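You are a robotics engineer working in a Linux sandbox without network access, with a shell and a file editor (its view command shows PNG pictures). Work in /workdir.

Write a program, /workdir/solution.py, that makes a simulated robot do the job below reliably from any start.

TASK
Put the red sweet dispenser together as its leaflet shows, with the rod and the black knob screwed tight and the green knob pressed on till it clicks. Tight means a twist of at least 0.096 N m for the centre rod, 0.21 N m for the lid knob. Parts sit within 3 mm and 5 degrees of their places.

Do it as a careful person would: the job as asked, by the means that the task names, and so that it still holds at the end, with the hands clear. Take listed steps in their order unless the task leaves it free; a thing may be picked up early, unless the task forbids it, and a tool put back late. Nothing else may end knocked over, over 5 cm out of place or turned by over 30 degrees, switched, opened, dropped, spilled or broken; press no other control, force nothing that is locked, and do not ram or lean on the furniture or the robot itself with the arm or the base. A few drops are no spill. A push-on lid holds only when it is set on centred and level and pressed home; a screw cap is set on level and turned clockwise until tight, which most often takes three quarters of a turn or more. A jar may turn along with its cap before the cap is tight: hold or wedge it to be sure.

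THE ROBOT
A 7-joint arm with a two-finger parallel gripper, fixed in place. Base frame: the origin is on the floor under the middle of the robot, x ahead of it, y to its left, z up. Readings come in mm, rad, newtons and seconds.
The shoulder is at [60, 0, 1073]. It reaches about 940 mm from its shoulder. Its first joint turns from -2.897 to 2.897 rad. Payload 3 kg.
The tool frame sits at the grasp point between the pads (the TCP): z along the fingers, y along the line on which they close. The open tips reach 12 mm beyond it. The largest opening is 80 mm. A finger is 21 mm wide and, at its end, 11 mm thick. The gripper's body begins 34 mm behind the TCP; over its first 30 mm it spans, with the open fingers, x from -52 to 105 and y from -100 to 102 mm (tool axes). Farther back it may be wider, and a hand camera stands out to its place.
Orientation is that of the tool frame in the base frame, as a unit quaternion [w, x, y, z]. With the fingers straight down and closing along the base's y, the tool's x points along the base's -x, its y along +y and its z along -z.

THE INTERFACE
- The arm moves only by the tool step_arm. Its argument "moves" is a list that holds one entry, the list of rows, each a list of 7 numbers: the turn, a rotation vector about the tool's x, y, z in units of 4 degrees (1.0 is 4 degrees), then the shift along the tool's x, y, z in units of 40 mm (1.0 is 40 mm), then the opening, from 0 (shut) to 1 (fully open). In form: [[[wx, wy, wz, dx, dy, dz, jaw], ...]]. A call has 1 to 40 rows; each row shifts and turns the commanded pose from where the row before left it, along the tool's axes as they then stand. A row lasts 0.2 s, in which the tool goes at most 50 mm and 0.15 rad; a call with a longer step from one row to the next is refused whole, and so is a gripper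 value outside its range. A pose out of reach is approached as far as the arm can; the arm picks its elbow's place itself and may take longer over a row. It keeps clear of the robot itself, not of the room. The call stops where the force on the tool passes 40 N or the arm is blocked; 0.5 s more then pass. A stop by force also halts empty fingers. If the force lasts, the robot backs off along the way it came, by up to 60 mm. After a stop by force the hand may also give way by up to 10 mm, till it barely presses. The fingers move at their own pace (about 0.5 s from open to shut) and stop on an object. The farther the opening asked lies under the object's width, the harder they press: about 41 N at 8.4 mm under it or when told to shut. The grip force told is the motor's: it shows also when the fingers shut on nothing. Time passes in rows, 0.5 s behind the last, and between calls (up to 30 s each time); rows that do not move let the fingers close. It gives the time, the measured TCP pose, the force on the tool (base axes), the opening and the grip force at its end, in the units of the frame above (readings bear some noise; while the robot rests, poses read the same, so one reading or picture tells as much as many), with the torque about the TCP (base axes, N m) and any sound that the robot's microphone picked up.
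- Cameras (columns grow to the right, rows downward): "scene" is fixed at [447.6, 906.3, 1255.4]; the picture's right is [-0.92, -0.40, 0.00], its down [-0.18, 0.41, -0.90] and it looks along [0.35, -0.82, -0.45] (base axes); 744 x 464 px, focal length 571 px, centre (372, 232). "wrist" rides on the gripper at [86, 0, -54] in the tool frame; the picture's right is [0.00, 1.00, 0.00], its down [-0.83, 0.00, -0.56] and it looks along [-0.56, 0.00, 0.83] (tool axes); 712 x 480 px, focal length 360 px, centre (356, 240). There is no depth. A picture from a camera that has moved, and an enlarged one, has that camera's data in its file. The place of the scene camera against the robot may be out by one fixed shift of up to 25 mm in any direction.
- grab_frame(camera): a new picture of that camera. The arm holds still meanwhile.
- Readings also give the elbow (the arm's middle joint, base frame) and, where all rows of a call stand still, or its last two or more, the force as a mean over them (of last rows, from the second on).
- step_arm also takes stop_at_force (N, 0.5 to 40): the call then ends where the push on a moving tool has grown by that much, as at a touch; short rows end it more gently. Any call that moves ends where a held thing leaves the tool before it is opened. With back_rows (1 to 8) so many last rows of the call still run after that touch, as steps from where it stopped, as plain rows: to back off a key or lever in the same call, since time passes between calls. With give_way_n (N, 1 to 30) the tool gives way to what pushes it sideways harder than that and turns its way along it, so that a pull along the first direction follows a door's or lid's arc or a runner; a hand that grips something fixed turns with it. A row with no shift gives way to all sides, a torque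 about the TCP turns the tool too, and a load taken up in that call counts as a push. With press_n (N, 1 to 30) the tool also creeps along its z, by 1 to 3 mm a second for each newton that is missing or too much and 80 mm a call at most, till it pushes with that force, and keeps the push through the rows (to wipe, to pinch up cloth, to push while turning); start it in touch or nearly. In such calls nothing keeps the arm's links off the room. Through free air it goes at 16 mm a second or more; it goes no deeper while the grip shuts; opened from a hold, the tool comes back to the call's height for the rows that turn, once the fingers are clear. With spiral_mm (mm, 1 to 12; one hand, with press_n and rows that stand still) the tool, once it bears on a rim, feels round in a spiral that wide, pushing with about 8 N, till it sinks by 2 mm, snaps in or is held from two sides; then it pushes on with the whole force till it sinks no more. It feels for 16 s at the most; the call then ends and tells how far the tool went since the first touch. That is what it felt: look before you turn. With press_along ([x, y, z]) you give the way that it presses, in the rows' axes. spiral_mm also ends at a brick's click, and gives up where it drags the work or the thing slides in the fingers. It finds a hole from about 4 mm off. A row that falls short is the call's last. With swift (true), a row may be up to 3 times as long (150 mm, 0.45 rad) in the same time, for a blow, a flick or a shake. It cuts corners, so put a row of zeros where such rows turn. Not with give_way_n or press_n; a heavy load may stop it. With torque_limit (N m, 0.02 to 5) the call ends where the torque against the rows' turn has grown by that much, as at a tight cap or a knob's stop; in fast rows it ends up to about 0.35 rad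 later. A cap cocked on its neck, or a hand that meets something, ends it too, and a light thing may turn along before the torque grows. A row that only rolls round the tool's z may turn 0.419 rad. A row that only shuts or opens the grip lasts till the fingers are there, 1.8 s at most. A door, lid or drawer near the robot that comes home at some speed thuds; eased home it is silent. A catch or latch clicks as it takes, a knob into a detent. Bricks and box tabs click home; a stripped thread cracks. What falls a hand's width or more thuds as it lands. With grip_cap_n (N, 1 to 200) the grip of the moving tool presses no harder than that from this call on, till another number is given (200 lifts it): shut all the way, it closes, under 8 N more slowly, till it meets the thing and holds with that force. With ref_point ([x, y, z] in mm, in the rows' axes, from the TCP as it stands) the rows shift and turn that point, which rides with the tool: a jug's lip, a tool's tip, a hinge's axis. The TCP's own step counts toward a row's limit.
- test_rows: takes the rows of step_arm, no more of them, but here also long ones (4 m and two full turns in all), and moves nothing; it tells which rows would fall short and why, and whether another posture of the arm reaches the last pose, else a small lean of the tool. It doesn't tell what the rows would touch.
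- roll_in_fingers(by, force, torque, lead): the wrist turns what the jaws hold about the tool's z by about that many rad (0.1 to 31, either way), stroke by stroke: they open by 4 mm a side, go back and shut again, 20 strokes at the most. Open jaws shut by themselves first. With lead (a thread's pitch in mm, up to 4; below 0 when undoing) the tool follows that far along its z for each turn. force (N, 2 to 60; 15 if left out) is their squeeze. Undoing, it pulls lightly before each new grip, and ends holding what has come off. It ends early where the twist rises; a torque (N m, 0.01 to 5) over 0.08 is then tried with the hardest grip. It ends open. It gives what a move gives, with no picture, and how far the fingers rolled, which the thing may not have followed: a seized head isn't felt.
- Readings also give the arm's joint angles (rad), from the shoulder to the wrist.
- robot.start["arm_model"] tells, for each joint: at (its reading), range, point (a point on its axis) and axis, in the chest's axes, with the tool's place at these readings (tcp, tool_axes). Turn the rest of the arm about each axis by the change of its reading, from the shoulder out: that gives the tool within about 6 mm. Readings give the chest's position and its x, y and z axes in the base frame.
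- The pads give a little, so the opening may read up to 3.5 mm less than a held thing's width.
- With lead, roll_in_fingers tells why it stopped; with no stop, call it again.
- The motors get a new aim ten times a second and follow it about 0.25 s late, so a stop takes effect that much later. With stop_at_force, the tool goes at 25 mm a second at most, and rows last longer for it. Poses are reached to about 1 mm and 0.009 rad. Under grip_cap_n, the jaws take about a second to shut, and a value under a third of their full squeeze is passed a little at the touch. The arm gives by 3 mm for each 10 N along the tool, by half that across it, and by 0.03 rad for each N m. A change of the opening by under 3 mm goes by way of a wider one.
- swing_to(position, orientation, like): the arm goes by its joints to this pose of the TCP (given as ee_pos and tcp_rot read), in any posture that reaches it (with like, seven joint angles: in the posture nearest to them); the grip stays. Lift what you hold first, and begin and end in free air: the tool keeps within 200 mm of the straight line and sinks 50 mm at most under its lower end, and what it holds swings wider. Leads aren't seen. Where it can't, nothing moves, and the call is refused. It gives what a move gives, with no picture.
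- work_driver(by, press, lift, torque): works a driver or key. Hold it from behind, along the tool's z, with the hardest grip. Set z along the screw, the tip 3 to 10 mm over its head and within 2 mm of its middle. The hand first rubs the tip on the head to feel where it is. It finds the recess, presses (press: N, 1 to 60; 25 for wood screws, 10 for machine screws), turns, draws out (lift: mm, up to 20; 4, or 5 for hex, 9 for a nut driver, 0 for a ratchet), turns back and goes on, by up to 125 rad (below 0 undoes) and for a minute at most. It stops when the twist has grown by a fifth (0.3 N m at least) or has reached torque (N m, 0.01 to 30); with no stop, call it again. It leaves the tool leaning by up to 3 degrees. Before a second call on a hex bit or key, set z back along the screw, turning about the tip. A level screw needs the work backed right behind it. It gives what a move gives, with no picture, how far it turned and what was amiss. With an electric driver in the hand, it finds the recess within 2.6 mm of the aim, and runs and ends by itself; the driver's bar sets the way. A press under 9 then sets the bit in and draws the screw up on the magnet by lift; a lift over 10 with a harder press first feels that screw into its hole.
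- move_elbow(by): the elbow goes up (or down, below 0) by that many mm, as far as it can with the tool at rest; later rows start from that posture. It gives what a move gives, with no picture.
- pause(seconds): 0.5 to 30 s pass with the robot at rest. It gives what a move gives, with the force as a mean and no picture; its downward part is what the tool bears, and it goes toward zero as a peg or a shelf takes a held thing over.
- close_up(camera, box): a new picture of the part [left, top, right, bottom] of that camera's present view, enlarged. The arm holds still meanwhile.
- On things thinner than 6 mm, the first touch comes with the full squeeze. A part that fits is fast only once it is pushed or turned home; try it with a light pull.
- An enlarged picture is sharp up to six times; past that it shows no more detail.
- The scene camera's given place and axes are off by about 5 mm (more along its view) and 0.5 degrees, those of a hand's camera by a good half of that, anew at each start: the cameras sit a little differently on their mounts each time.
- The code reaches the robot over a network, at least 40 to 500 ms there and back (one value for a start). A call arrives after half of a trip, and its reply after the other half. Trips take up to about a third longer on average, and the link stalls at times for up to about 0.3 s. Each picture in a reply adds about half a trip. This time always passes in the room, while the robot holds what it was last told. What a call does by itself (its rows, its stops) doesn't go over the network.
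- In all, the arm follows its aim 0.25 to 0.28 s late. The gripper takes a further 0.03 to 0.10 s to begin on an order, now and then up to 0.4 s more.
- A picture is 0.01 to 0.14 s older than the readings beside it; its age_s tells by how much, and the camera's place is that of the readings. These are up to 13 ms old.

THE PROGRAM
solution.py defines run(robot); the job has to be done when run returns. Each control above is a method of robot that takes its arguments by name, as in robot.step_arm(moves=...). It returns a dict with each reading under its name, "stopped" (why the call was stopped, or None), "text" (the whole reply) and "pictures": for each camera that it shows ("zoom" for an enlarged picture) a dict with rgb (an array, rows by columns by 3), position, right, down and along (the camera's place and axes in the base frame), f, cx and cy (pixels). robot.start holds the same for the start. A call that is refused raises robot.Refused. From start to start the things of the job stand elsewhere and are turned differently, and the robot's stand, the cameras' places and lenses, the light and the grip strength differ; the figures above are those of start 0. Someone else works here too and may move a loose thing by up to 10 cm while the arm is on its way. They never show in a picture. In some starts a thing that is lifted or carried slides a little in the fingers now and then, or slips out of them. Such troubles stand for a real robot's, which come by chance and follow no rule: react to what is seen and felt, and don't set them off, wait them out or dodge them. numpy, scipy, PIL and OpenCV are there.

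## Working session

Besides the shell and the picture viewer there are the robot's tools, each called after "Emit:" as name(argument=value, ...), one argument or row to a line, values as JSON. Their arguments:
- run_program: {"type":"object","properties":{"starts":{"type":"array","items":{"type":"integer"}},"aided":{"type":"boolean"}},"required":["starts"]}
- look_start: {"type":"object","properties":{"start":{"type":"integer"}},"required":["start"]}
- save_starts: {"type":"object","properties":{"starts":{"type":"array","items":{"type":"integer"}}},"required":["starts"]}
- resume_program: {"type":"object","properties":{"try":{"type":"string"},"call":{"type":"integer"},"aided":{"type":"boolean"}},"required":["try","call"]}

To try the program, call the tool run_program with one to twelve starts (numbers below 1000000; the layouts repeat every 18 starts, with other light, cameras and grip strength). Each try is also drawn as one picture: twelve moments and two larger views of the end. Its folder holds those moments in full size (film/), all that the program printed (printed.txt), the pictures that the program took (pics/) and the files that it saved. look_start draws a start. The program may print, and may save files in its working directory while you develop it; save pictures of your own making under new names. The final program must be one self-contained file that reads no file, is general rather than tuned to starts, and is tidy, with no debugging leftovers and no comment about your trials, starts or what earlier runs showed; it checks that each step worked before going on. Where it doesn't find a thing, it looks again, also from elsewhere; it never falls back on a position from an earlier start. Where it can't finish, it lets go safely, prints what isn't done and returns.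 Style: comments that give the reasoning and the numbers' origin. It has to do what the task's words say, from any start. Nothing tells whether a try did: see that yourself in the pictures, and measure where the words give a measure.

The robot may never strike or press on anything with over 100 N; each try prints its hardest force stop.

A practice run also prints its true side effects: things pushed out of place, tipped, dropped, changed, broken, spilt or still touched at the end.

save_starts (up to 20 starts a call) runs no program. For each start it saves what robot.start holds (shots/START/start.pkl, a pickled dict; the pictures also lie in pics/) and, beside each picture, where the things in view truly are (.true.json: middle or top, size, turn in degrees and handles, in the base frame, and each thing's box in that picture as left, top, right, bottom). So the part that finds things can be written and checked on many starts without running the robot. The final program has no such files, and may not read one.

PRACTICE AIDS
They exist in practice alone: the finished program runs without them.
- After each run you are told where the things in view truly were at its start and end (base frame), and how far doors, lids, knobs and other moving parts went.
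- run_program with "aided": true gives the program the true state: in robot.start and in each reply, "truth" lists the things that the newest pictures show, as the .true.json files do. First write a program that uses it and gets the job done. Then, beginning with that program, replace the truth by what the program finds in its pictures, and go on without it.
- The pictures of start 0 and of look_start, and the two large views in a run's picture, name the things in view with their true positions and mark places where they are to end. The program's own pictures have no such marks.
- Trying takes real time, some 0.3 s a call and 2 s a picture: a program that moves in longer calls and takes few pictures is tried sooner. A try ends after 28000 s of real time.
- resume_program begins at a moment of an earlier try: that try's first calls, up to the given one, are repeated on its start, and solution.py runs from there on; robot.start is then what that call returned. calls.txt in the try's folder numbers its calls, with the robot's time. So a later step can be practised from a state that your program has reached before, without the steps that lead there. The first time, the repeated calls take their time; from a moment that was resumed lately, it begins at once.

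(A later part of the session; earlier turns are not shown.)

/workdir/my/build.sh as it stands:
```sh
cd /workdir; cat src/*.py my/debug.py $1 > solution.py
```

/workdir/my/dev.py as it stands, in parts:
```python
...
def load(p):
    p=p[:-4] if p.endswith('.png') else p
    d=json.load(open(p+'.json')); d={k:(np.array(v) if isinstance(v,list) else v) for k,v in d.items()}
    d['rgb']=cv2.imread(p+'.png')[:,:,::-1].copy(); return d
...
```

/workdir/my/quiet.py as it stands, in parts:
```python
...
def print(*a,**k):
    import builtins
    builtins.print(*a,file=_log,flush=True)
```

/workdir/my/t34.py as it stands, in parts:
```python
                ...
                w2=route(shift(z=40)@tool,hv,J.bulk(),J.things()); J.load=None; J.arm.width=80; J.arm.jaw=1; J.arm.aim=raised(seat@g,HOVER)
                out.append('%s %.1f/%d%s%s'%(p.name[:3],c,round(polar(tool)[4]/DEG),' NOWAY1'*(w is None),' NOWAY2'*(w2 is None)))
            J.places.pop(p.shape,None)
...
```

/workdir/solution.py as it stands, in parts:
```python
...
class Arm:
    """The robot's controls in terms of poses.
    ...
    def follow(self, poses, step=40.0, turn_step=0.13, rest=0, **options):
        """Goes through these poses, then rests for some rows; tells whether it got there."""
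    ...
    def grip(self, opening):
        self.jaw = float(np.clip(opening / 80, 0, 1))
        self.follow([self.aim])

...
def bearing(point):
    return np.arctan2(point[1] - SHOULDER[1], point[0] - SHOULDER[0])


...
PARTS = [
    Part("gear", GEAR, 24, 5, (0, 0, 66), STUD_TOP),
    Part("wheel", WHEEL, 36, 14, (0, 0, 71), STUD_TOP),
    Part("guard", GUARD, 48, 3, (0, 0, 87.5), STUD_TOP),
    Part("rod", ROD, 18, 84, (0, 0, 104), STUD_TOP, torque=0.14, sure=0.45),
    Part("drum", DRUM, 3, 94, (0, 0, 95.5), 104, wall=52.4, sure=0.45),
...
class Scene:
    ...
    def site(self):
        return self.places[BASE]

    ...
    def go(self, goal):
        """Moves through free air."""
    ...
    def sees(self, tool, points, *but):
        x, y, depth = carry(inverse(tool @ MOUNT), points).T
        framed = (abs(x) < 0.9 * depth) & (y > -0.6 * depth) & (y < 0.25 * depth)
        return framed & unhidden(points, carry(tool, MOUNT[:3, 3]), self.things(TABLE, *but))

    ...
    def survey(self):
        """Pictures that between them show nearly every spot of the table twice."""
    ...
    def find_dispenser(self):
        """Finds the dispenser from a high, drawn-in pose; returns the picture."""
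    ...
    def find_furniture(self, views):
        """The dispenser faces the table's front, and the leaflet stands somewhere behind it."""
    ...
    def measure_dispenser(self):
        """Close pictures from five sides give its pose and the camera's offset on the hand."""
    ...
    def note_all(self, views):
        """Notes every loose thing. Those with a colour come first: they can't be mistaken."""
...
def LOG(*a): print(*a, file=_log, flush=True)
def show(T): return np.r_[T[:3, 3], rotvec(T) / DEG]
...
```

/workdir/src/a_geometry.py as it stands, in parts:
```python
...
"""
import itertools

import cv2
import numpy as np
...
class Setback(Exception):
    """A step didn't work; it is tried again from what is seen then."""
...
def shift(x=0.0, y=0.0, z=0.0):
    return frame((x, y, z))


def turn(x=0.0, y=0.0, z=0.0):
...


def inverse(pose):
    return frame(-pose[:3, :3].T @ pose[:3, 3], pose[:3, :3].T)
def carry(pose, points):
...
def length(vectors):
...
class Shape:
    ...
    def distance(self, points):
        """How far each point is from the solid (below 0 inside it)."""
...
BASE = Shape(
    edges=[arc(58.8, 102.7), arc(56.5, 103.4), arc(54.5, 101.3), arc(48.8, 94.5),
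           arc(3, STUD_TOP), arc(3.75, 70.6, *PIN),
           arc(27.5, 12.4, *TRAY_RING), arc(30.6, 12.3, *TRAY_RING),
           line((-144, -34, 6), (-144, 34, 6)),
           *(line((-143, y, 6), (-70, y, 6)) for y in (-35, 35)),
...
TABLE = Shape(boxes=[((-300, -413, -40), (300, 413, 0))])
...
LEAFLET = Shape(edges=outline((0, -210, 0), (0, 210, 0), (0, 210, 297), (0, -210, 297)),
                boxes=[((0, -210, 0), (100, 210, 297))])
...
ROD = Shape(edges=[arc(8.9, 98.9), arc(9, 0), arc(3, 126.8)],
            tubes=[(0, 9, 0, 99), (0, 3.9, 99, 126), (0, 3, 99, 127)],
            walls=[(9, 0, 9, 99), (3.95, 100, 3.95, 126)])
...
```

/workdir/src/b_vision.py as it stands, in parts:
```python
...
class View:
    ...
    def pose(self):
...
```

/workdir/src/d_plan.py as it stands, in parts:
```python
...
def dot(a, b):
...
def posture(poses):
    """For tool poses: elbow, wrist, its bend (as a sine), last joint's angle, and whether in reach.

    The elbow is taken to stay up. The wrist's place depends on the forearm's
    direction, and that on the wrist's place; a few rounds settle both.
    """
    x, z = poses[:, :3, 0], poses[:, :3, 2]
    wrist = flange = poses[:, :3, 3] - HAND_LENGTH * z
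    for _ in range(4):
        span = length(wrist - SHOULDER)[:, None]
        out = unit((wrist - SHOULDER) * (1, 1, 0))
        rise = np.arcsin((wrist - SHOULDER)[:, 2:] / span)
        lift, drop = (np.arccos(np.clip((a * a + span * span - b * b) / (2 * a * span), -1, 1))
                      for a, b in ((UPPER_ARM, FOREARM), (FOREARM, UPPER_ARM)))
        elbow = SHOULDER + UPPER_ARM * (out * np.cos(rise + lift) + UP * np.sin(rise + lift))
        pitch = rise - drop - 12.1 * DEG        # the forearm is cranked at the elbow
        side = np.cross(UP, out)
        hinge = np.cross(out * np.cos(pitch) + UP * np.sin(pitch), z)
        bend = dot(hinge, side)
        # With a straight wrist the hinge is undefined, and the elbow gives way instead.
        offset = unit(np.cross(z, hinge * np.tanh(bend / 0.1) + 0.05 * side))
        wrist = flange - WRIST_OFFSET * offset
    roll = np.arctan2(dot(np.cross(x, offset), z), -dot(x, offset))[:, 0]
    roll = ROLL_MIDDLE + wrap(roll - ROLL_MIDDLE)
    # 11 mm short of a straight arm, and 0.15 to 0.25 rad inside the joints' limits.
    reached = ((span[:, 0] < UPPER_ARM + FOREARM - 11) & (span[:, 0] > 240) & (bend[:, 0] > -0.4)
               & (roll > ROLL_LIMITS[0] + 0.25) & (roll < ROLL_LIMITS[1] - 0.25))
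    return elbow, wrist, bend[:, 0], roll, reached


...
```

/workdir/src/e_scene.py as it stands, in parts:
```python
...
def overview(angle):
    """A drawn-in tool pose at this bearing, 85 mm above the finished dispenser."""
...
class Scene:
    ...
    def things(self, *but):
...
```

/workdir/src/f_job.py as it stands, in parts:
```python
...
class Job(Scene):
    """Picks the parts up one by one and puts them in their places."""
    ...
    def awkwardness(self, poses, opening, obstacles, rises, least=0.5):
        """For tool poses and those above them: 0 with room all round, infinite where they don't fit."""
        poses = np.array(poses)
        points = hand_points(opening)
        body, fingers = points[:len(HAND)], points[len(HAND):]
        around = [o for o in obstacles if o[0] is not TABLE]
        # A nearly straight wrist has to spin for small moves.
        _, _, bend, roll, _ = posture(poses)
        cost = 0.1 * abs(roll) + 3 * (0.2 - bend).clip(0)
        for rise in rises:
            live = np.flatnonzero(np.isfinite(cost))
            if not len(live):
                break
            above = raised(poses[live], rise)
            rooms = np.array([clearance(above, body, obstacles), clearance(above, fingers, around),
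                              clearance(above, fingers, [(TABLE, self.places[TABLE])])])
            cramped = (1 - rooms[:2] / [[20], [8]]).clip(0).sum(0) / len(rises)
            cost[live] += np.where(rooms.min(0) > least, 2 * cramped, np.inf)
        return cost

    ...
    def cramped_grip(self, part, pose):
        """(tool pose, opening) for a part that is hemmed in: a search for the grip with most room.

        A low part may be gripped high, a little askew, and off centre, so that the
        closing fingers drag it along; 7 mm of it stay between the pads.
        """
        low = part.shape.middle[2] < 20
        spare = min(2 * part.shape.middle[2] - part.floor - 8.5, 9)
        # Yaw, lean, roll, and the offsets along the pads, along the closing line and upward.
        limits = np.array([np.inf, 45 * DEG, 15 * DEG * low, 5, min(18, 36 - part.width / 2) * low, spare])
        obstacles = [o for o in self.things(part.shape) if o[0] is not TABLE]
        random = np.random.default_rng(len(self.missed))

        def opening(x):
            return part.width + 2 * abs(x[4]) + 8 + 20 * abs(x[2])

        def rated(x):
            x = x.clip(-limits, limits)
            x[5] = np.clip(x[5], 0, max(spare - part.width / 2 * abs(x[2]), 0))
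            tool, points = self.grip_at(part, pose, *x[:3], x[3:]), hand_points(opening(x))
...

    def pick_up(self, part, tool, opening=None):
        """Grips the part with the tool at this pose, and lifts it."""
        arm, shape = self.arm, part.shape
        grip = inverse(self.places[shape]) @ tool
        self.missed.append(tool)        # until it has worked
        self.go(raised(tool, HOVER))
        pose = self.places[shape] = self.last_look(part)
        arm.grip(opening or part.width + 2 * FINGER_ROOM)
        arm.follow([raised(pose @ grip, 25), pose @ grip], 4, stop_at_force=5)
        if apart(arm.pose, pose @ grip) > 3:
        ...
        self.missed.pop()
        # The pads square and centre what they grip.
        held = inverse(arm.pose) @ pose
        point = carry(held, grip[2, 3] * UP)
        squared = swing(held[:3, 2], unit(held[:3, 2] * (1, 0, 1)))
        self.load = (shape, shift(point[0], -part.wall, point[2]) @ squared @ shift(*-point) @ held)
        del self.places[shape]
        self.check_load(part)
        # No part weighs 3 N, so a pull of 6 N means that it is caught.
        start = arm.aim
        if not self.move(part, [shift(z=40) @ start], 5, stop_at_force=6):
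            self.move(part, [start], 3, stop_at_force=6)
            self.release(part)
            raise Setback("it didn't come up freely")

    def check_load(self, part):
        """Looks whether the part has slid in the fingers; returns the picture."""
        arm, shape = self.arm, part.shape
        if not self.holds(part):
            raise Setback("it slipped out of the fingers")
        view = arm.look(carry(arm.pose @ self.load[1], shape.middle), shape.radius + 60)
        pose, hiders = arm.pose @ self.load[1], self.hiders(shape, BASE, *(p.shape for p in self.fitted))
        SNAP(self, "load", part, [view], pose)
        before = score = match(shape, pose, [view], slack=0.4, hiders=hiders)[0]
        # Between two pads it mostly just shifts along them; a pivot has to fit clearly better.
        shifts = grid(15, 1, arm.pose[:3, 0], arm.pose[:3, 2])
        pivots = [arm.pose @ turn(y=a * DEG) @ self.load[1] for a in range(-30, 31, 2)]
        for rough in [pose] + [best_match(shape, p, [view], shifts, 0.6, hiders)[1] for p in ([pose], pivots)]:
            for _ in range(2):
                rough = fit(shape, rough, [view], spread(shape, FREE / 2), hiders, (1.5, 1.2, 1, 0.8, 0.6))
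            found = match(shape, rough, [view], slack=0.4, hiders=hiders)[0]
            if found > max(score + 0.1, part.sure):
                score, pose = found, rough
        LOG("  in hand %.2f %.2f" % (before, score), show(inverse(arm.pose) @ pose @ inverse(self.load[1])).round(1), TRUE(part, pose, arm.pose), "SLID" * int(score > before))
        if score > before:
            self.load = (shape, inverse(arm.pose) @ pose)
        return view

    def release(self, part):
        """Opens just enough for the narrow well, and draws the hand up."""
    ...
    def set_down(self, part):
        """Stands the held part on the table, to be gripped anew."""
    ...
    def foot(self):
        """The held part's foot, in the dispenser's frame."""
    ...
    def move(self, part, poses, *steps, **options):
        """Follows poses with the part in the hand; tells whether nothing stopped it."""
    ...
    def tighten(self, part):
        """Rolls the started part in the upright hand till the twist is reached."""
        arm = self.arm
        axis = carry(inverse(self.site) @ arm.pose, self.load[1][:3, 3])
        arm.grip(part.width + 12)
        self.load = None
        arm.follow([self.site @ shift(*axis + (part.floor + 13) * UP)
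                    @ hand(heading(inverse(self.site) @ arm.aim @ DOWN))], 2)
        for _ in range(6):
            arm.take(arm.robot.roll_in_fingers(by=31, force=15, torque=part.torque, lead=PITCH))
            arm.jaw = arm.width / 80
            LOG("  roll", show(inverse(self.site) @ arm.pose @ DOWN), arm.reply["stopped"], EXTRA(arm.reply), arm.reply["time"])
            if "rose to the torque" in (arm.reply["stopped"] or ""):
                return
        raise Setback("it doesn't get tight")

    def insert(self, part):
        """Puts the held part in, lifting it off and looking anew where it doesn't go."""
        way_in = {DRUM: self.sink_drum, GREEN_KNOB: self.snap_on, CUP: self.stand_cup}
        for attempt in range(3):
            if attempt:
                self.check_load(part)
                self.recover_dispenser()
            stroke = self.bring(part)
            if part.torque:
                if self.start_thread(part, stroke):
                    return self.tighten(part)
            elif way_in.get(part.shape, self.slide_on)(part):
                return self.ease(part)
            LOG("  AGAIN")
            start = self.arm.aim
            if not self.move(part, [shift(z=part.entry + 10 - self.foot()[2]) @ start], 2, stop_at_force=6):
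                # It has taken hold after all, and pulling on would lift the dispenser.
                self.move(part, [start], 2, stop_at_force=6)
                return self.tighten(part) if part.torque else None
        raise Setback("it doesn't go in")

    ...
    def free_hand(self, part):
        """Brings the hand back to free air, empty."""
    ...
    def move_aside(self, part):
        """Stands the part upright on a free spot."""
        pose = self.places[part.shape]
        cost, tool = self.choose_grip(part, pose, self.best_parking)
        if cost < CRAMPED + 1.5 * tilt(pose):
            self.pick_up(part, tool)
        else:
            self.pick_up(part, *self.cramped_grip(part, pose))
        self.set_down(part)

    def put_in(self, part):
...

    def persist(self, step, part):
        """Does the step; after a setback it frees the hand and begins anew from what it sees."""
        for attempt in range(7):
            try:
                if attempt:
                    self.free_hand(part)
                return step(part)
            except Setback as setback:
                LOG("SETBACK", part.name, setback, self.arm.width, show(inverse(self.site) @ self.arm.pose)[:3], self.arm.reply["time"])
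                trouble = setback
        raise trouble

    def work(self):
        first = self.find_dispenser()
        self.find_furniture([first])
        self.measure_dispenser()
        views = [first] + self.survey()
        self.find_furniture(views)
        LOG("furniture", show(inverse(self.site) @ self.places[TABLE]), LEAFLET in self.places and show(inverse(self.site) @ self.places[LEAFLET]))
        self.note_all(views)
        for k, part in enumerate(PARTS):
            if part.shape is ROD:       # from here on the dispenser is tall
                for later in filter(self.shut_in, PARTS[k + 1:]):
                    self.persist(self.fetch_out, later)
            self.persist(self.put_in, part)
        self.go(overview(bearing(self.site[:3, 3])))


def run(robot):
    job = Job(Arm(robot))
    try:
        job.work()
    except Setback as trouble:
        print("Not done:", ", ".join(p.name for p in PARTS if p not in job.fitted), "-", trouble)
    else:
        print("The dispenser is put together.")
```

```bash
cd /workdir; python3 - <<'E'
def sub(path, old, new):
    s=open(path).read(); assert s.count(old)==1,(path,old,s.count(old)); open(path,'w').write(s.replace(old,new))
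D='src/d_plan.py'
sub(D,'''"""For tool poses: elbow, wrist, its bend (as a sine), last joint's angle, and whether in reach.

    The elbow is taken to stay up. The wrist's place depends on the forearm's
    direction, and that on the wrist's place; a few rounds settle both.
''','''"""For tool poses: elbow, wrist, skew, last joint's angle, and whether the arm reaches them.

    The elbow is taken to stay up. The wrist's place depends on the forearm's
    direction, and that on the wrist's place; a few rounds settle both. Skew is
    the sideways lean of a nearly straight wrist, for which the forearm has to spin.
''')
sub(D,'return elbow, wrist, bend[:, 0], roll, reached','return elbow, wrist, (abs(dot(z, side)) * (bend < 0.2))[:, 0], roll, reached')
J='src/f_job.py'
sub(J,'''        # A nearly straight wrist has to spin for small moves.
        _, _, bend, roll, _ = posture(poses)
        cost = 0.1 * abs(roll) + 3 * (0.2 - bend).clip(0)
''','''        _, _, skew, roll, _ = posture(poses)
        cost = 0.1 * abs(roll) + 4 * skew
''')
sub(J,'''        obstacles = [o for o in self.things(part.shape) if o[0] is not TABLE]
        random''','''        obstacles = [(other, place) for other, place in self.things(part.shape, TABLE)
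                     if other.distance(carry(inverse(place), pose[:3, 3])) < 250]
        random''')
E
sed -i "s/out.append('%s %.1f\/%d%s%s'%(p.name\[:3\],c,round(polar(tool)\[4\]\/DEG),/out.append('%s %.1f\/%d%s%s%s'%(p.name[:3],c,round(polar(tool)[4]\/DEG),' y%d r%.0f'%(polar(hv)[3]\/DEG,clearance([seat@g],hand_points(p.width+8)[:len(HAND)],J.things())[0]) if k>6 else '',/" my/t34.py
export OMP_NUM_THREADS=1 OPENBLAS_NUM_THREADS=1; (timeout 570 python3 -u my/t34.py 0,1,2,3,4,5,6,7,8 > /tmp/a.txt 2>&1 &) ; timeout 570 python3 -u my/t34.py 9,10,11,12,13,14,15,16,17 | sed 's/gea.*shut/shut/'; sleep 3; cat /tmp/a.txt| sed 's/gea.*shut/shut/'
```

```text
9 shut:[]; rod 0.4/0; dru 0.6/0; lid 0.1/5; bla 0.8/0; gre 2.7/-25 y88 r8; cup 1.5/-20 y-4 r11 56
10 shut:[]; rod 0.4/0; dru 1.1/-25; lid 0.4/10; bla 2.0/0; gre 2.1/-35 y89 r20; cup 0.9/-25 y-1 r17 60
11 shut:['black knob']; rod 0.5/0; dru 0.5/0; lid 0.4/15; bla PARK inf; gre 3.9/-25 y84 r8; cup 1.5/-20 y-9 r11 42
12 shut:[]; rod 0.4/0; dru 0.6/0; lid 0.5/15; bla 0.6/0; gre 2.6/-30 y80 r14; cup 2.0/-15 y-12 r6 56
13 shut:[]; rod 0.4/0; dru 0.9/-20; lid 0.0/0; bla 1.0/0; gre 2.5/-20 y85 r3; cup 1.2/-25 y-5 r17 42
14 shut:['black knob']; rod 0.5/0; dru 0.6/0; lid 0.4/10; bla PARK inf; gre 2.8/-25 y93 r8; cup 0.9/-25 y3 r17 37
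15 shut:[]; rod 0.4/0; dru 0.5/0; lid 0.7/20; bla 1.3/0; gre 2.4/-35 y74 r20; cup 1.7/-25 y-10 r14 73
16 shut:[]; rod 0.4/0; dru 0.6/0; lid 0.8/20; bla 0.7/0; gre 2.6/-30 y75 r14; cup 1.5/-25 y-7 r14 41
17 shut:[]; rod 0.9/5; dru 0.5/0; lid 0.5/15; bla 0.6/0; gre 4.2/-25 y82 r8; cup 1.5/-20 y-10 r11 43
0 shut:['black knob']; rod 0.9/-5; dru 1.3/-30; lid 0.7/20; bla PARK inf; gre 2.5/-30 y89 r14; cup 1.0/-25 y0 r17 76
1 shut:[]; rod 0.4/0; dru 0.8/-10; lid 0.0/0; bla PARK 1.8; gre 2.6/-25 y93 r8; cup 1.1/-20 y-6 r13 37
2 shut:[]; rod 0.7/0; dru 0.8/-10; lid 0.3/10; bla 0.6/0; gre 3.9/-20 y84 r3; cup 1.5/-20 y-7 r11 73
3 shut:[]; rod 0.4/0; dru 0.5/0; lid 0.0/0; bla 0.6/0; gre 2.5/-30 y93 r14; cup 1.0/-25 y2 r17 56
4 shut:[]; rod 0.4/0; dru 0.5/0; lid 0.1/0; bla 0.7/0; gre 2.9/-20 y116 r3; cup 1.6/-20 y12 r11 43
5 shut:[]; rod 0.4/0; dru 0.5/0; lid 0.4/15; bla 0.7/0; gre 3.5/-25 y80 r8; cup 2.0/-15 y-12 r6 36
6 shut:['green knob']; rod 0.7/0; dru 0.5/0; lid 0.5/15; bla PARK inf; gre PARK inf; cup 1.3/-25 y-2 r14 48
7 shut:[]; rod 0.4/0; dru 0.9/-20; lid 0.4/10; bla 0.6/0; gre 2.5/-30 y85 r14; cup 1.2/-25 y-5 r17 47
17 shut:[]; rod 0.9/5; dru 0.5/0; lid 0.5/15; bla 1.0/5; gre 3.4/-25; cup 2.2/-20 67
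```

```bash
cd /workdir; python3 - <<'E'
def sub(path, old, new):
    s=open(path).read(); assert s.count(old)==1,(path,old,s.count(old)); open(path,'w').write(s.replace(old,new))
def cut(path, start, end, new):
    s=open(path).read(); a=s.index(start); b=s.index(end,a) if end else len(s); open(path,'w').write(s[:a]+new+s[b:])
J='src/f_job.py'
sub(J,'"""Grips the part with the tool at this pose, and lifts it."""','"""Grips the part with the tool at this pose."""')
cut(J,'        # No part weighs 3 N','    def check_load(','''
    def lift(self, part, height):
        """Tells whether the part came up. None weighs 3 N, and 11 N would lift the dispenser."""
        start = self.arm.aim
        free = self.move(part, [shift(z=height) @ start], 4, stop_at_force=6)
        if not free:
            self.move(part, [start], 2, stop_at_force=6)
        return free

''')
sub(J,'def pick_up(','def take_hold(')
cut(J,'            start = self.arm.aim\n            if not self.move(part, [shift(z=part.entry + 10','        raise Setback("it doesn\'t go in")','''            if not self.lift(part, part.entry + 10 - self.foot()[2]):       # it has caught after all
                return self.tighten(part) if part.torque else None
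''')
sub(J,'''            self.pick_up(part, tool)
        else:
            self.pick_up(part, *self.cramped_grip(part, pose))
        self.set_down(part)
''','''            self.take_hold(part, tool)
        else:
            self.take_hold(part, *self.cramped_grip(part, pose))
        if not self.lift(part, 40):
            self.release(part)
            raise Setback("it doesn't come up")
        self.set_down(part)
''')
sub(J,'''        self.pick_up(part, tool)
        self.insert(part)
''','''        self.take_hold(part, tool)
        if self.lift(part, 40):
            self.insert(part)
        elif part.torque and length(self.foot()[:2]) < 3:       # it is on its thread already
            self.tighten(part)
''')
sub(J,'''        arm.grip(part.width + 12)
        self.load = None
''','''        arm.grip(part.width + 12)
        self.places[part.shape], self.load = self.site @ shift(*axis), None
''')
cut(J,'    def work(self):',None,'''    def work(self):
        first = self.find_dispenser()
        self.find_furniture([first])
        self.measure_dispenser()
        views = [first] + self.survey()
        self.find_furniture(views)
        LOG("furniture", show(inverse(self.site) @ self.places[TABLE]), LEAFLET in self.places and show(inverse(self.site) @ self.places[LEAFLET]))
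        self.note_all(views)
        for k, part in enumerate(PARTS):
            if part.shape is ROD:       # from here on the dispenser is tall
                for later in filter(self.shut_in, PARTS[k + 1:]):
                    # Should this fail, the part gets another chance in its turn.
                    with suppress(Setback):
                        self.persist(self.fetch_out, later, 3)
            self.persist(self.put_in, part, 8)

    def withdraw(self):
        """Ends with the hand empty and well clear."""
        for part in PARTS:
            if self.load and self.load[0] is part.shape:
                # With no place for it, it is let down onto whatever is below.
                self.arm.follow([shift(z=-300) @ self.arm.aim], 4, stop_at_force=3)
                self.release(part)
        if BASE in self.places:
            with suppress(Setback):
                self.go(overview(bearing(self.site[:3, 3])))


def run(robot):
    job = Job(Arm(robot))
    try:
        job.work()
        print("The dispenser is put together.")
    except (Setback, robot.Refused) as trouble:
        print(f"Not done: {', '.join(p.name for p in PARTS if p not in job.fitted)} ({trouble}).")
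    job.withdraw()
''')
cut(J,'    def persist(','    def work(','''    def persist(self, step, part, attempts):
        """Does the step; after a setback it frees the hand and begins anew from what it sees."""
        for _ in range(attempts):
            try:
                if self.load:
                    self.free_hand(part)
                return step(part)
            except Setback as setback:
                LOG("SETBACK", part.name, setback, self.arm.width, show(inverse(self.site) @ self.arm.pose)[:3], self.arm.reply["time"])
                trouble = setback
                with suppress(Setback):
                    self.free_hand(part)
        raise Setback(f"{part.name}: {trouble}")

''')
sub('src/a_geometry.py','import itertools\n','import itertools\nfrom contextlib import suppress\n')
E
sh my/build.sh; python3 -c "import solution"; rm -f log.txt snaps.pkl; python3 -m pyflakes solution.py 2>/dev/null | head; grep -n "pick_up\|recover(" solution.py
```

```text
(no output)
```

Emit:
run_program(
  starts=[0,1,2,4,6,8,9,11,12,14,15,16],
  aided=true,
)

```text
start 0: the program ran to its end; ended at 1282 s after 504 calls; force stops 0; side effects: none; picture: runs/019_start0/film.png
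truly, at the start (base frame, mm): drive gear middle [660.0, -276.0, 750.0], turned -153.0 degrees; portion wheel middle [608.0, 404.0, 753.0], turned -157.0 degrees; guard plate middle [628.0, 247.0, 747.0], turned -129.0 degrees; dispenser drum middle [860.0, 402.0, 795.0], turned -66.0 degrees; dispenser lid middle [808.0, 253.0, 752.0], turned -90.0 degrees; catch cup middle [638.0, -147.0, 757.0], turned -160.0 degrees; centre rod middle [846.0, -200.0, 816.0], turned -83.0 degrees; lid knob middle [853.0, 14.0, 750.0], turned -159.0 degrees; turning knob middle [718.0, -184.0, 752.0], turned -17.0 degrees
truly, at the end (base frame, mm): portion wheel middle [736.0, 112.0, 824.0], turned 170.0 degrees; guard plate middle [725.0, 114.0, 835.0], turned -100.0 degrees; dispenser drum middle [735.0, 111.0, 891.0], turned -146.0 degrees; dispenser lid middle [735.0, 111.0, 952.0], turned 155.0 degrees; catch cup middle [627.0, 122.0, 765.0], turned 155.0 degrees; centre rod middle [736.0, 111.0, 908.0], turned 28.0 degrees; lid knob middle [736.0, 111.0, 974.0], turned -144.0 degrees; turning knob middle [726.0, 18.0, 812.0], turned -62.0 degrees; dispenser base middle [695.0, 92.0, 795.0], turned -96.0 degrees
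The dispenser is put together.

start 1: the program ran to its end; ended at 827 s after 334 calls; force stops 0; side effects: none; picture: runs/019_start1/film.png
truly, at the start (base frame, mm): drive gear middle [592.0, -215.0, 750.0], turned 85.0 degrees; portion wheel middle [565.0, 394.0, 753.0], turned -167.0 degrees; guard plate middle [489.0, 240.0, 747.0], turned 118.0 degrees; dispenser drum middle [834.0, 360.0, 795.0], turned -113.0 degrees; dispenser lid middle [653.0, 223.0, 752.0], turned -124.0 degrees; catch cup middle [474.0, -155.0, 757.0], turned 50.0 degrees; centre rod middle [712.0, -238.0, 816.0], turned -77.0 degrees; lid knob middle [706.0, -330.0, 750.0], turned 166.0 degrees; turning knob middle [646.0, -322.0, 752.0], turned -113.0 degrees; dispenser base middle [594.0, 31.0, 795.0], turned -90.0 degrees; peg board middle [699.0, -182.0, 754.0], turned -77.0 degrees
truly, at the end (base frame, mm): drive gear middle [633.0, 55.0, 816.0], turned 116.0 degrees; portion wheel middle [632.0, 55.0, 824.0], turned 163.0 degrees; guard plate middle [620.0, 55.0, 835.0], turned -90.0 degrees; dispenser drum middle [633.0, 56.0, 891.0], turned -133.0 degrees; dispenser lid middle [634.0, 55.0, 952.0], turned -154.0 degrees; catch cup middle [523.0, 55.0, 765.0], turned 70.0 degrees; centre rod middle [633.0, 55.0, 908.0], turned 47.0 degrees; lid knob middle [633.0, 55.0, 974.0], turned -109.0 degrees; turning knob middle [633.0, -39.0, 812.0], turned 57.0 degrees; dispenser base middle [594.0, 31.0, 795.0], turned -90.0 degrees
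The dispenser is put together.

start 2: the program ran to its end; ended at 1259 s after 471 calls; force stops 0; side effects: none; picture: runs/019_start2/film.png
truly, at the start (base frame, mm): drive gear middle [484.0, 304.0, 750.0], turned -84.0 degrees; portion wheel middle [133.0, 743.0, 753.0], turned -146.0 degrees; guard plate middle [174.0, 586.0, 747.0], turned -124.0 degrees; dispenser drum middle [243.0, 834.0, 795.0], turned 122.0 degrees; dispenser lid middle [312.0, 690.0, 752.0], turned -37.0 degrees; catch cup middle [589.0, 243.0, 757.0], turned -117.0 degrees; centre rod middle [660.0, 298.0, 816.0], turned -46.0 degrees; lid knob middle [665.0, 399.0, 750.0], turned 4.0 degrees; turning knob middle [562.0, 489.0, 752.0], turned -146.0 degrees
truly, at the end (base frame, mm): portion wheel middle [374.0, 521.0, 824.0], turned -161.0 degrees; guard plate middle [365.0, 513.0, 835.0], turned -45.0 degrees; dispenser drum middle [373.0, 522.0, 891.0], turned 73.0 degrees; dispenser lid middle [374.0, 522.0, 952.0], turned -54.0 degrees; catch cup middle [589.0, 243.0, 757.0], turned -117.0 degrees; centre rod middle [374.0, 522.0, 908.0], turned 75.0 degrees; lid knob middle [374.0, 522.0, 974.0], turned 174.0 degrees; turning knob middle [562.0, 489.0, 752.0], turned -146.0 degrees; dispenser base middle [363.0, 477.0, 795.0], turned -45.0 degrees
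Not done: green knob, cup (green knob: the fingers met something).

start 4: the program ran to its end; ended at 251 s after 114 calls; force stops 0; side effects: none; picture: runs/019_start4/film.png
truly, at the start (base frame, mm): drive gear middle [626.0, 84.0, 750.0], turned 20.0 degrees; portion wheel middle [280.0, 399.0, 753.0], turned 20.0 degrees; guard plate middle [387.0, 285.0, 747.0], turned -132.0 degrees; dispenser drum middle [373.0, 528.0, 795.0], turned -85.0 degrees; dispenser lid middle [477.0, 399.0, 752.0], turned 137.0 degrees; catch cup middle [705.0, -64.0, 757.0], turned -91.0 degrees; centre rod middle [781.0, 114.0, 816.0], turned -48.0 degrees; lid knob middle [537.0, 47.0, 750.0], turned 122.0 degrees; turning knob middle [867.0, 31.0, 752.0], turned -17.0 degrees; dispenser base middle [504.0, 194.0, 795.0], turned -45.0 degrees
truly, at the end (base frame, mm): drive gear middle [514.0, 239.0, 816.0], turned -47.0 degrees; portion wheel middle [515.0, 239.0, 824.0], turned -15.0 degrees; guard plate middle [507.0, 230.0, 835.0], turned -45.0 degrees; dispenser drum middle [373.0, 528.0, 795.0], turned -85.0 degrees; dispenser lid middle [477.0, 399.0, 752.0], turned 137.0 degrees; catch cup middle [705.0, -64.0, 757.0], turned -91.0 degrees; centre rod middle [781.0, 114.0, 816.0], turned -48.0 degrees; lid knob middle [537.0, 47.0, 750.0], turned 122.0 degrees; turning knob middle [867.0, 31.0, 752.0], turned -17.0 degrees; dispenser base middle [504.0, 194.0, 795.0], turned -45.0 degrees; dispenser leaflet middle [715.0, 411.0, 873.0], turned -45.0 degrees
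Not done: rod, drum, lid, black knob, green knob, cup (rod: there is no place to look from).

start 6: the program ran to its end; ended at 754 s after 321 calls; force stops 0; side effects: none; picture: runs/019_start6/film.png
truly, at the start (base frame, mm): drive gear middle [387.0, 346.0, 750.0], turned -163.0 degrees; portion wheel middle [42.0, 650.0, 753.0], turned -45.0 degrees; guard plate middle [149.0, 567.0, 747.0], turned -56.0 degrees; dispenser drum middle [144.0, 789.0, 795.0], turned 120.0 degrees; dispenser lid middle [277.0, 704.0, 752.0], turned -45.0 degrees; catch cup middle [495.0, 262.0, 757.0], turned 48.0 degrees; centre rod middle [649.0, 359.0, 816.0], turned -42.0 degrees; lid knob middle [698.0, 383.0, 750.0], turned -84.0 degrees; turning knob middle [394.0, 651.0, 752.0], turned -109.0 degrees; peg board middle [605.0, 397.0, 754.0], turned -42.0 degrees; dispenser base middle [327.0, 513.0, 795.0], turned -45.0 degrees
truly, at the end (base frame, mm): drive gear middle [338.0, 557.0, 816.0], turned -127.0 degrees; portion wheel middle [337.0, 557.0, 824.0], turned -36.0 degrees; guard plate middle [329.0, 548.0, 835.0], turned -45.0 degrees; dispenser drum middle [144.0, 789.0, 795.0], turned 120.0 degrees; dispenser lid middle [277.0, 704.0, 752.0], turned -45.0 degrees; catch cup middle [495.0, 262.0, 757.0], turned 48.0 degrees; centre rod middle [186.0, 690.0, 749.0], turned 54.0 degrees; lid knob middle [698.0, 383.0, 750.0], turned -84.0 degrees; turning knob middle [413.0, 363.0, 752.0], turned -80.0 degrees; dispenser base middle [327.0, 513.0, 795.0], turned -45.0 degrees
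Not done: rod, drum, lid, black knob, green knob, cup (rod: there is no place to look from).

start 8: the program ran to its end; ended at 951 s after 346 calls; force stops 0; side effects: none; picture: runs/019_start8/film.png
truly, at the start (base frame, mm): drive gear middle [429.0, 242.0, 750.0], turned 55.0 degrees; portion wheel middle [113.0, 646.0, 753.0], turned 58.0 degrees; guard plate middle [198.0, 495.0, 747.0], turned 170.0 degrees; dispenser drum middle [260.0, 767.0, 795.0], turned -161.0 degrees; dispenser lid middle [306.0, 604.0, 752.0], turned -45.0 degrees; catch cup middle [489.0, 159.0, 757.0], turned -64.0 degrees; centre rod middle [593.0, 253.0, 816.0], turned -45.0 degrees; lid knob middle [619.0, 361.0, 750.0], turned 10.0 degrees; turning knob middle [701.0, 336.0, 752.0], turned 45.0 degrees; dispenser base middle [363.0, 407.0, 795.0], turned -45.0 degrees
truly, at the end (base frame, mm): drive gear middle [370.0, 455.0, 816.0], turned 24.0 degrees; portion wheel middle [370.0, 455.0, 824.0], turned 19.0 degrees; guard plate middle [361.0, 448.0, 835.0], turned -51.0 degrees; dispenser drum middle [370.0, 455.0, 891.0], turned 178.0 degrees; dispenser lid middle [370.0, 456.0, 952.0], turned -76.0 degrees; catch cup middle [446.0, 225.0, 766.0], turned -78.0 degrees; centre rod middle [370.0, 456.0, 908.0], turned 68.0 degrees; lid knob middle [370.0, 456.0, 974.0], turned -163.0 degrees; turning knob middle [429.0, 383.0, 812.0], turned 94.0 degrees; dispenser base middle [355.0, 412.0, 795.0], turned -51.0 degrees; peg board middle [552.0, 294.0, 754.0], turned -45.0 degrees
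Not done: cup (cup: the fingers met something).

start 9: the program ran to its end; ended at 890 s after 312 calls; force stops 0; side effects: none; picture: runs/019_start9/film.png
truly, at the start (base frame, mm): drive gear middle [535.0, -133.0, 750.0], turned 11.0 degrees; portion wheel middle [463.0, 399.0, 753.0], turned -38.0 degrees; guard plate middle [452.0, 246.0, 747.0], turned -82.0 degrees; dispenser drum middle [762.0, 428.0, 795.0], turned 81.0 degrees; dispenser lid middle [656.0, 283.0, 752.0], turned -93.0 degrees; catch cup middle [433.0, -96.0, 757.0], turned -123.0 degrees; centre rod middle [633.0, -213.0, 816.0], turned -90.0 degrees; lid knob middle [552.0, -231.0, 750.0], turned 24.0 degrees; turning knob middle [706.0, -166.0, 752.0], turned 64.0 degrees; peg board middle [633.0, -155.0, 754.0], turned -90.0 degrees
truly, at the end (base frame, mm): drive gear middle [583.0, 105.0, 816.0], turned 42.0 degrees; portion wheel middle [583.0, 104.0, 824.0], turned -66.0 degrees; guard plate middle [571.0, 105.0, 835.0], turned -90.0 degrees; dispenser drum middle [582.0, 105.0, 891.0], turned 32.0 degrees; dispenser lid middle [583.0, 105.0, 952.0], turned -92.0 degrees; catch cup middle [473.0, 105.0, 765.0], turned 166.0 degrees; centre rod middle [583.0, 105.0, 908.0], turned 43.0 degrees; lid knob middle [583.0, 105.0, 974.0], turned -114.0 degrees; turning knob middle [583.0, 11.0, 812.0], turned 94.0 degrees; dispenser base middle [544.0, 81.0, 795.0], turned -90.0 degrees; peg board middle [633.0, -155.0, 754.0], turned -90.0 degrees
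The dispenser is put together.

start 11: the program ran to its end; ended at 718 s after 302 calls; force stops 0; side effects: none; picture: runs/019_start11/film.png
truly, at the start (base frame, mm): drive gear middle [430.0, 307.0, 750.0], turned 12.0 degrees; portion wheel middle [53.0, 629.0, 753.0], turned 172.0 degrees; guard plate middle [113.0, 494.0, 747.0], turned -25.0 degrees; dispenser drum middle [152.0, 732.0, 795.0], turned -40.0 degrees; dispenser lid middle [275.0, 641.0, 752.0], turned -46.0 degrees; catch cup middle [503.0, 111.0, 757.0], turned -44.0 degrees; centre rod middle [664.0, 357.0, 816.0], turned -20.0 degrees; lid knob middle [464.0, 515.0, 750.0], turned -117.0 degrees; turning knob middle [518.0, 474.0, 752.0], turned -63.0 degrees; dispenser base middle [327.0, 442.0, 795.0], turned -45.0 degrees; peg board middle [610.0, 377.0, 754.0], turned -20.0 degrees
truly, at the end (base frame, mm): drive gear middle [338.0, 487.0, 816.0], turned 8.0 degrees; portion wheel middle [338.0, 487.0, 824.0], turned 157.0 degrees; guard plate middle [330.0, 479.0, 835.0], turned -45.0 degrees; dispenser drum middle [152.0, 732.0, 795.0], turned -40.0 degrees; dispenser lid middle [275.0, 641.0, 752.0], turned -46.0 degrees; catch cup middle [503.0, 111.0, 757.0], turned -44.0 degrees; centre rod middle [422.0, 262.0, 749.0], turned 48.0 degrees; lid knob middle [134.0, 535.0, 750.0], turned -87.0 degrees; turning knob middle [518.0, 474.0, 752.0], turned -63.0 degrees; dispenser base middle [327.0, 442.0, 795.0], turned -45.0 degrees
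Not done: rod, drum, lid, black knob, green knob, cup (rod: there is no place to look from).

start 12: the program ran to its end; ended at 229 s after 119 calls; force stops 0; side effects: none; picture: runs/019_start12/film.png
truly, at the start (base frame, mm): drive gear middle [488.0, 376.0, 750.0], turned 56.0 degrees; portion wheel middle [46.0, 669.0, 753.0], turned 125.0 degrees; guard plate middle [160.0, 568.0, 747.0], turned -163.0 degrees; dispenser drum middle [186.0, 822.0, 795.0], turned -56.0 degrees; dispenser lid middle [282.0, 719.0, 752.0], turned -44.0 degrees; catch cup middle [543.0, 283.0, 757.0], turned 149.0 degrees; centre rod middle [635.0, 385.0, 816.0], turned -41.0 degrees; lid knob middle [470.0, 202.0, 750.0], turned -96.0 degrees; turning knob middle [240.0, 377.0, 752.0], turned -117.0 degrees; dispenser base middle [327.0, 513.0, 795.0], turned -45.0 degrees; dispenser leaflet middle [564.0, 684.0, 873.0], turned -44.0 degrees; peg board middle [591.0, 423.0, 754.0], turned -41.0 degrees
truly, at the end (base frame, mm): drive gear middle [338.0, 557.0, 816.0], turned 40.0 degrees; portion wheel middle [338.0, 557.0, 824.0], turned 100.0 degrees; guard plate middle [329.0, 549.0, 835.0], turned -45.0 degrees; dispenser drum middle [186.0, 822.0, 795.0], turned -56.0 degrees; dispenser lid middle [282.0, 719.0, 752.0], turned -44.0 degrees; catch cup middle [543.0, 283.0, 757.0], turned 149.0 degrees; centre rod middle [635.0, 385.0, 816.0], turned -41.0 degrees; lid knob middle [470.0, 202.0, 750.0], turned -96.0 degrees; turning knob middle [240.0, 377.0, 752.0], turned -117.0 degrees; dispenser base middle [327.0, 513.0, 795.0], turned -45.0 degrees
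Not done: rod, drum, lid, black knob, green knob, cup (rod: there is no place to look from).

start 14: the program ran to its end; ended at 1028 s after 318 calls; force stops 0; side effects: none; picture: runs/019_start14/film.png
truly, at the start (base frame, mm): drive gear middle [600.0, -141.0, 750.0], turned 33.0 degrees; portion wheel middle [571.0, 358.0, 753.0], turned -177.0 degrees; guard plate middle [609.0, 202.0, 747.0], turned 60.0 degrees; dispenser drum middle [808.0, 353.0, 795.0], turned 101.0 degrees; dispenser lid middle [763.0, 200.0, 752.0], turned -86.0 degrees; catch cup middle [649.0, -246.0, 757.0], turned -103.0 degrees; centre rod middle [743.0, -288.0, 816.0], turned -85.0 degrees; lid knob middle [793.0, 77.0, 750.0], turned 47.0 degrees; turning knob middle [824.0, -230.0, 752.0], turned 71.0 degrees
truly, at the end (base frame, mm): portion wheel middle [684.0, 55.0, 824.0], turned 137.0 degrees; guard plate middle [671.0, 56.0, 835.0], turned -90.0 degrees; dispenser drum middle [683.0, 55.0, 891.0], turned 42.0 degrees; dispenser lid middle [684.0, 55.0, 952.0], turned -115.0 degrees; catch cup middle [649.0, -246.0, 757.0], turned -103.0 degrees; centre rod middle [683.0, 55.0, 908.0], turned 29.0 degrees; lid knob middle [793.0, 77.0, 750.0], turned 47.0 degrees; turning knob middle [824.0, -230.0, 752.0], turned 71.0 degrees; dispenser base middle [644.0, 31.0, 795.0], turned -90.0 degrees
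Not done: black knob, green knob, cup (black knob: no grip suits it).

start 15: the program ran to its end; ended at 881 s after 325 calls; force stops 0; side effects: none; picture: runs/019_start15/film.png
truly, at the start (base frame, mm): drive gear middle [405.0, 225.0, 750.0], turned 107.0 degrees; portion wheel middle [-15.0, 694.0, 753.0], turned -39.0 degrees; guard plate middle [118.0, 607.0, 747.0], turned 112.0 degrees; dispenser drum middle [88.0, 808.0, 795.0], turned 154.0 degrees; dispenser lid middle [206.0, 715.0, 752.0], turned -51.0 degrees; catch cup middle [290.0, 303.0, 757.0], turned 57.0 degrees; centre rod middle [533.0, 369.0, 816.0], turned -59.0 degrees; lid knob middle [555.0, 336.0, 756.0], turned -45.0 degrees; turning knob middle [465.0, 495.0, 764.0], turned 148.0 degrees; dispenser base middle [257.0, 513.0, 795.0], turned -45.0 degrees
truly, at the end (base frame, mm): drive gear middle [267.0, 557.0, 816.0], turned 152.0 degrees; portion wheel middle [267.0, 557.0, 824.0], turned -77.0 degrees; guard plate middle [259.0, 549.0, 835.0], turned -45.0 degrees; dispenser drum middle [268.0, 557.0, 891.0], turned 119.0 degrees; dispenser lid middle [268.0, 556.0, 952.0], turned -156.0 degrees; catch cup middle [290.0, 303.0, 757.0], turned 57.0 degrees; centre rod middle [267.0, 557.0, 908.0], turned 71.0 degrees; lid knob middle [555.0, 336.0, 756.0], turned -45.0 degrees; turning knob middle [465.0, 494.0, 764.0], turned 148.0 degrees; dispenser base middle [257.0, 513.0, 795.0], turned -45.0 degrees; peg board middle [503.0, 419.0, 754.0], turned -59.0 degrees
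Not done: black knob, green knob, cup (black knob: no grip suits it).

start 16: the program ran to its end; ended at 869 s after 293 calls; force stops 0; side effects: none; picture: runs/019_start16/film.png
truly, at the start (base frame, mm): drive gear middle [438.0, 429.0, 750.0], turned -28.0 degrees; portion wheel middle [-27.0, 757.0, 753.0], turned -70.0 degrees; guard plate middle [149.0, 630.0, 747.0], turned -159.0 degrees; dispenser drum middle [122.0, 817.0, 795.0], turned -34.0 degrees; dispenser lid middle [251.0, 750.0, 752.0], turned -45.0 degrees; catch cup middle [484.0, 336.0, 757.0], turned -28.0 degrees; centre rod middle [578.0, 459.0, 816.0], turned -45.0 degrees; lid knob middle [564.0, 412.0, 756.0], turned 58.0 degrees; turning knob middle [301.0, 329.0, 752.0], turned -63.0 degrees; dispenser base middle [292.0, 548.0, 795.0], turned -45.0 degrees
truly, at the end (base frame, mm): portion wheel middle [303.0, 592.0, 824.0], turned -66.0 degrees; guard plate middle [294.0, 584.0, 835.0], turned -45.0 degrees; dispenser drum middle [302.0, 593.0, 891.0], turned -77.0 degrees; dispenser lid middle [303.0, 592.0, 952.0], turned -140.0 degrees; catch cup middle [484.0, 336.0, 757.0], turned -28.0 degrees; centre rod middle [303.0, 593.0, 908.0], turned 77.0 degrees; lid knob middle [565.0, 412.0, 756.0], turned 58.0 degrees; turning knob middle [301.0, 329.0, 752.0], turned -63.0 degrees; dispenser base middle [292.0, 548.0, 795.0], turned -45.0 degrees
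Not done: black knob, green knob, cup (black knob: no grip suits it).
```

```bash
cd /workdir && ls && wc -l src/*.py my/debug.py && ls runs | tail -30
```

```text
my
pics
runs
shots
solution.py
src
start0
  278 src/a_geometry.py
  283 src/b_vision.py
   92 src/c_arm.py
  198 src/d_plan.py
  367 src/e_scene.py
  579 src/f_job.py
   43 my/debug.py
 1840 total
013_start9
014_start8
015_start8
015_start9
016_start8
017_start0
017_start1
017_start14
017_start15
017_start16
017_start17
017_start2
017_start3
017_start4
017_start5
017_start8
017_start9
018_start16
019_start0
019_start1
019_start11
019_start12
019_start14
019_start15
019_start16
019_start2
019_start4
019_start6
019_start8
019_start9
```

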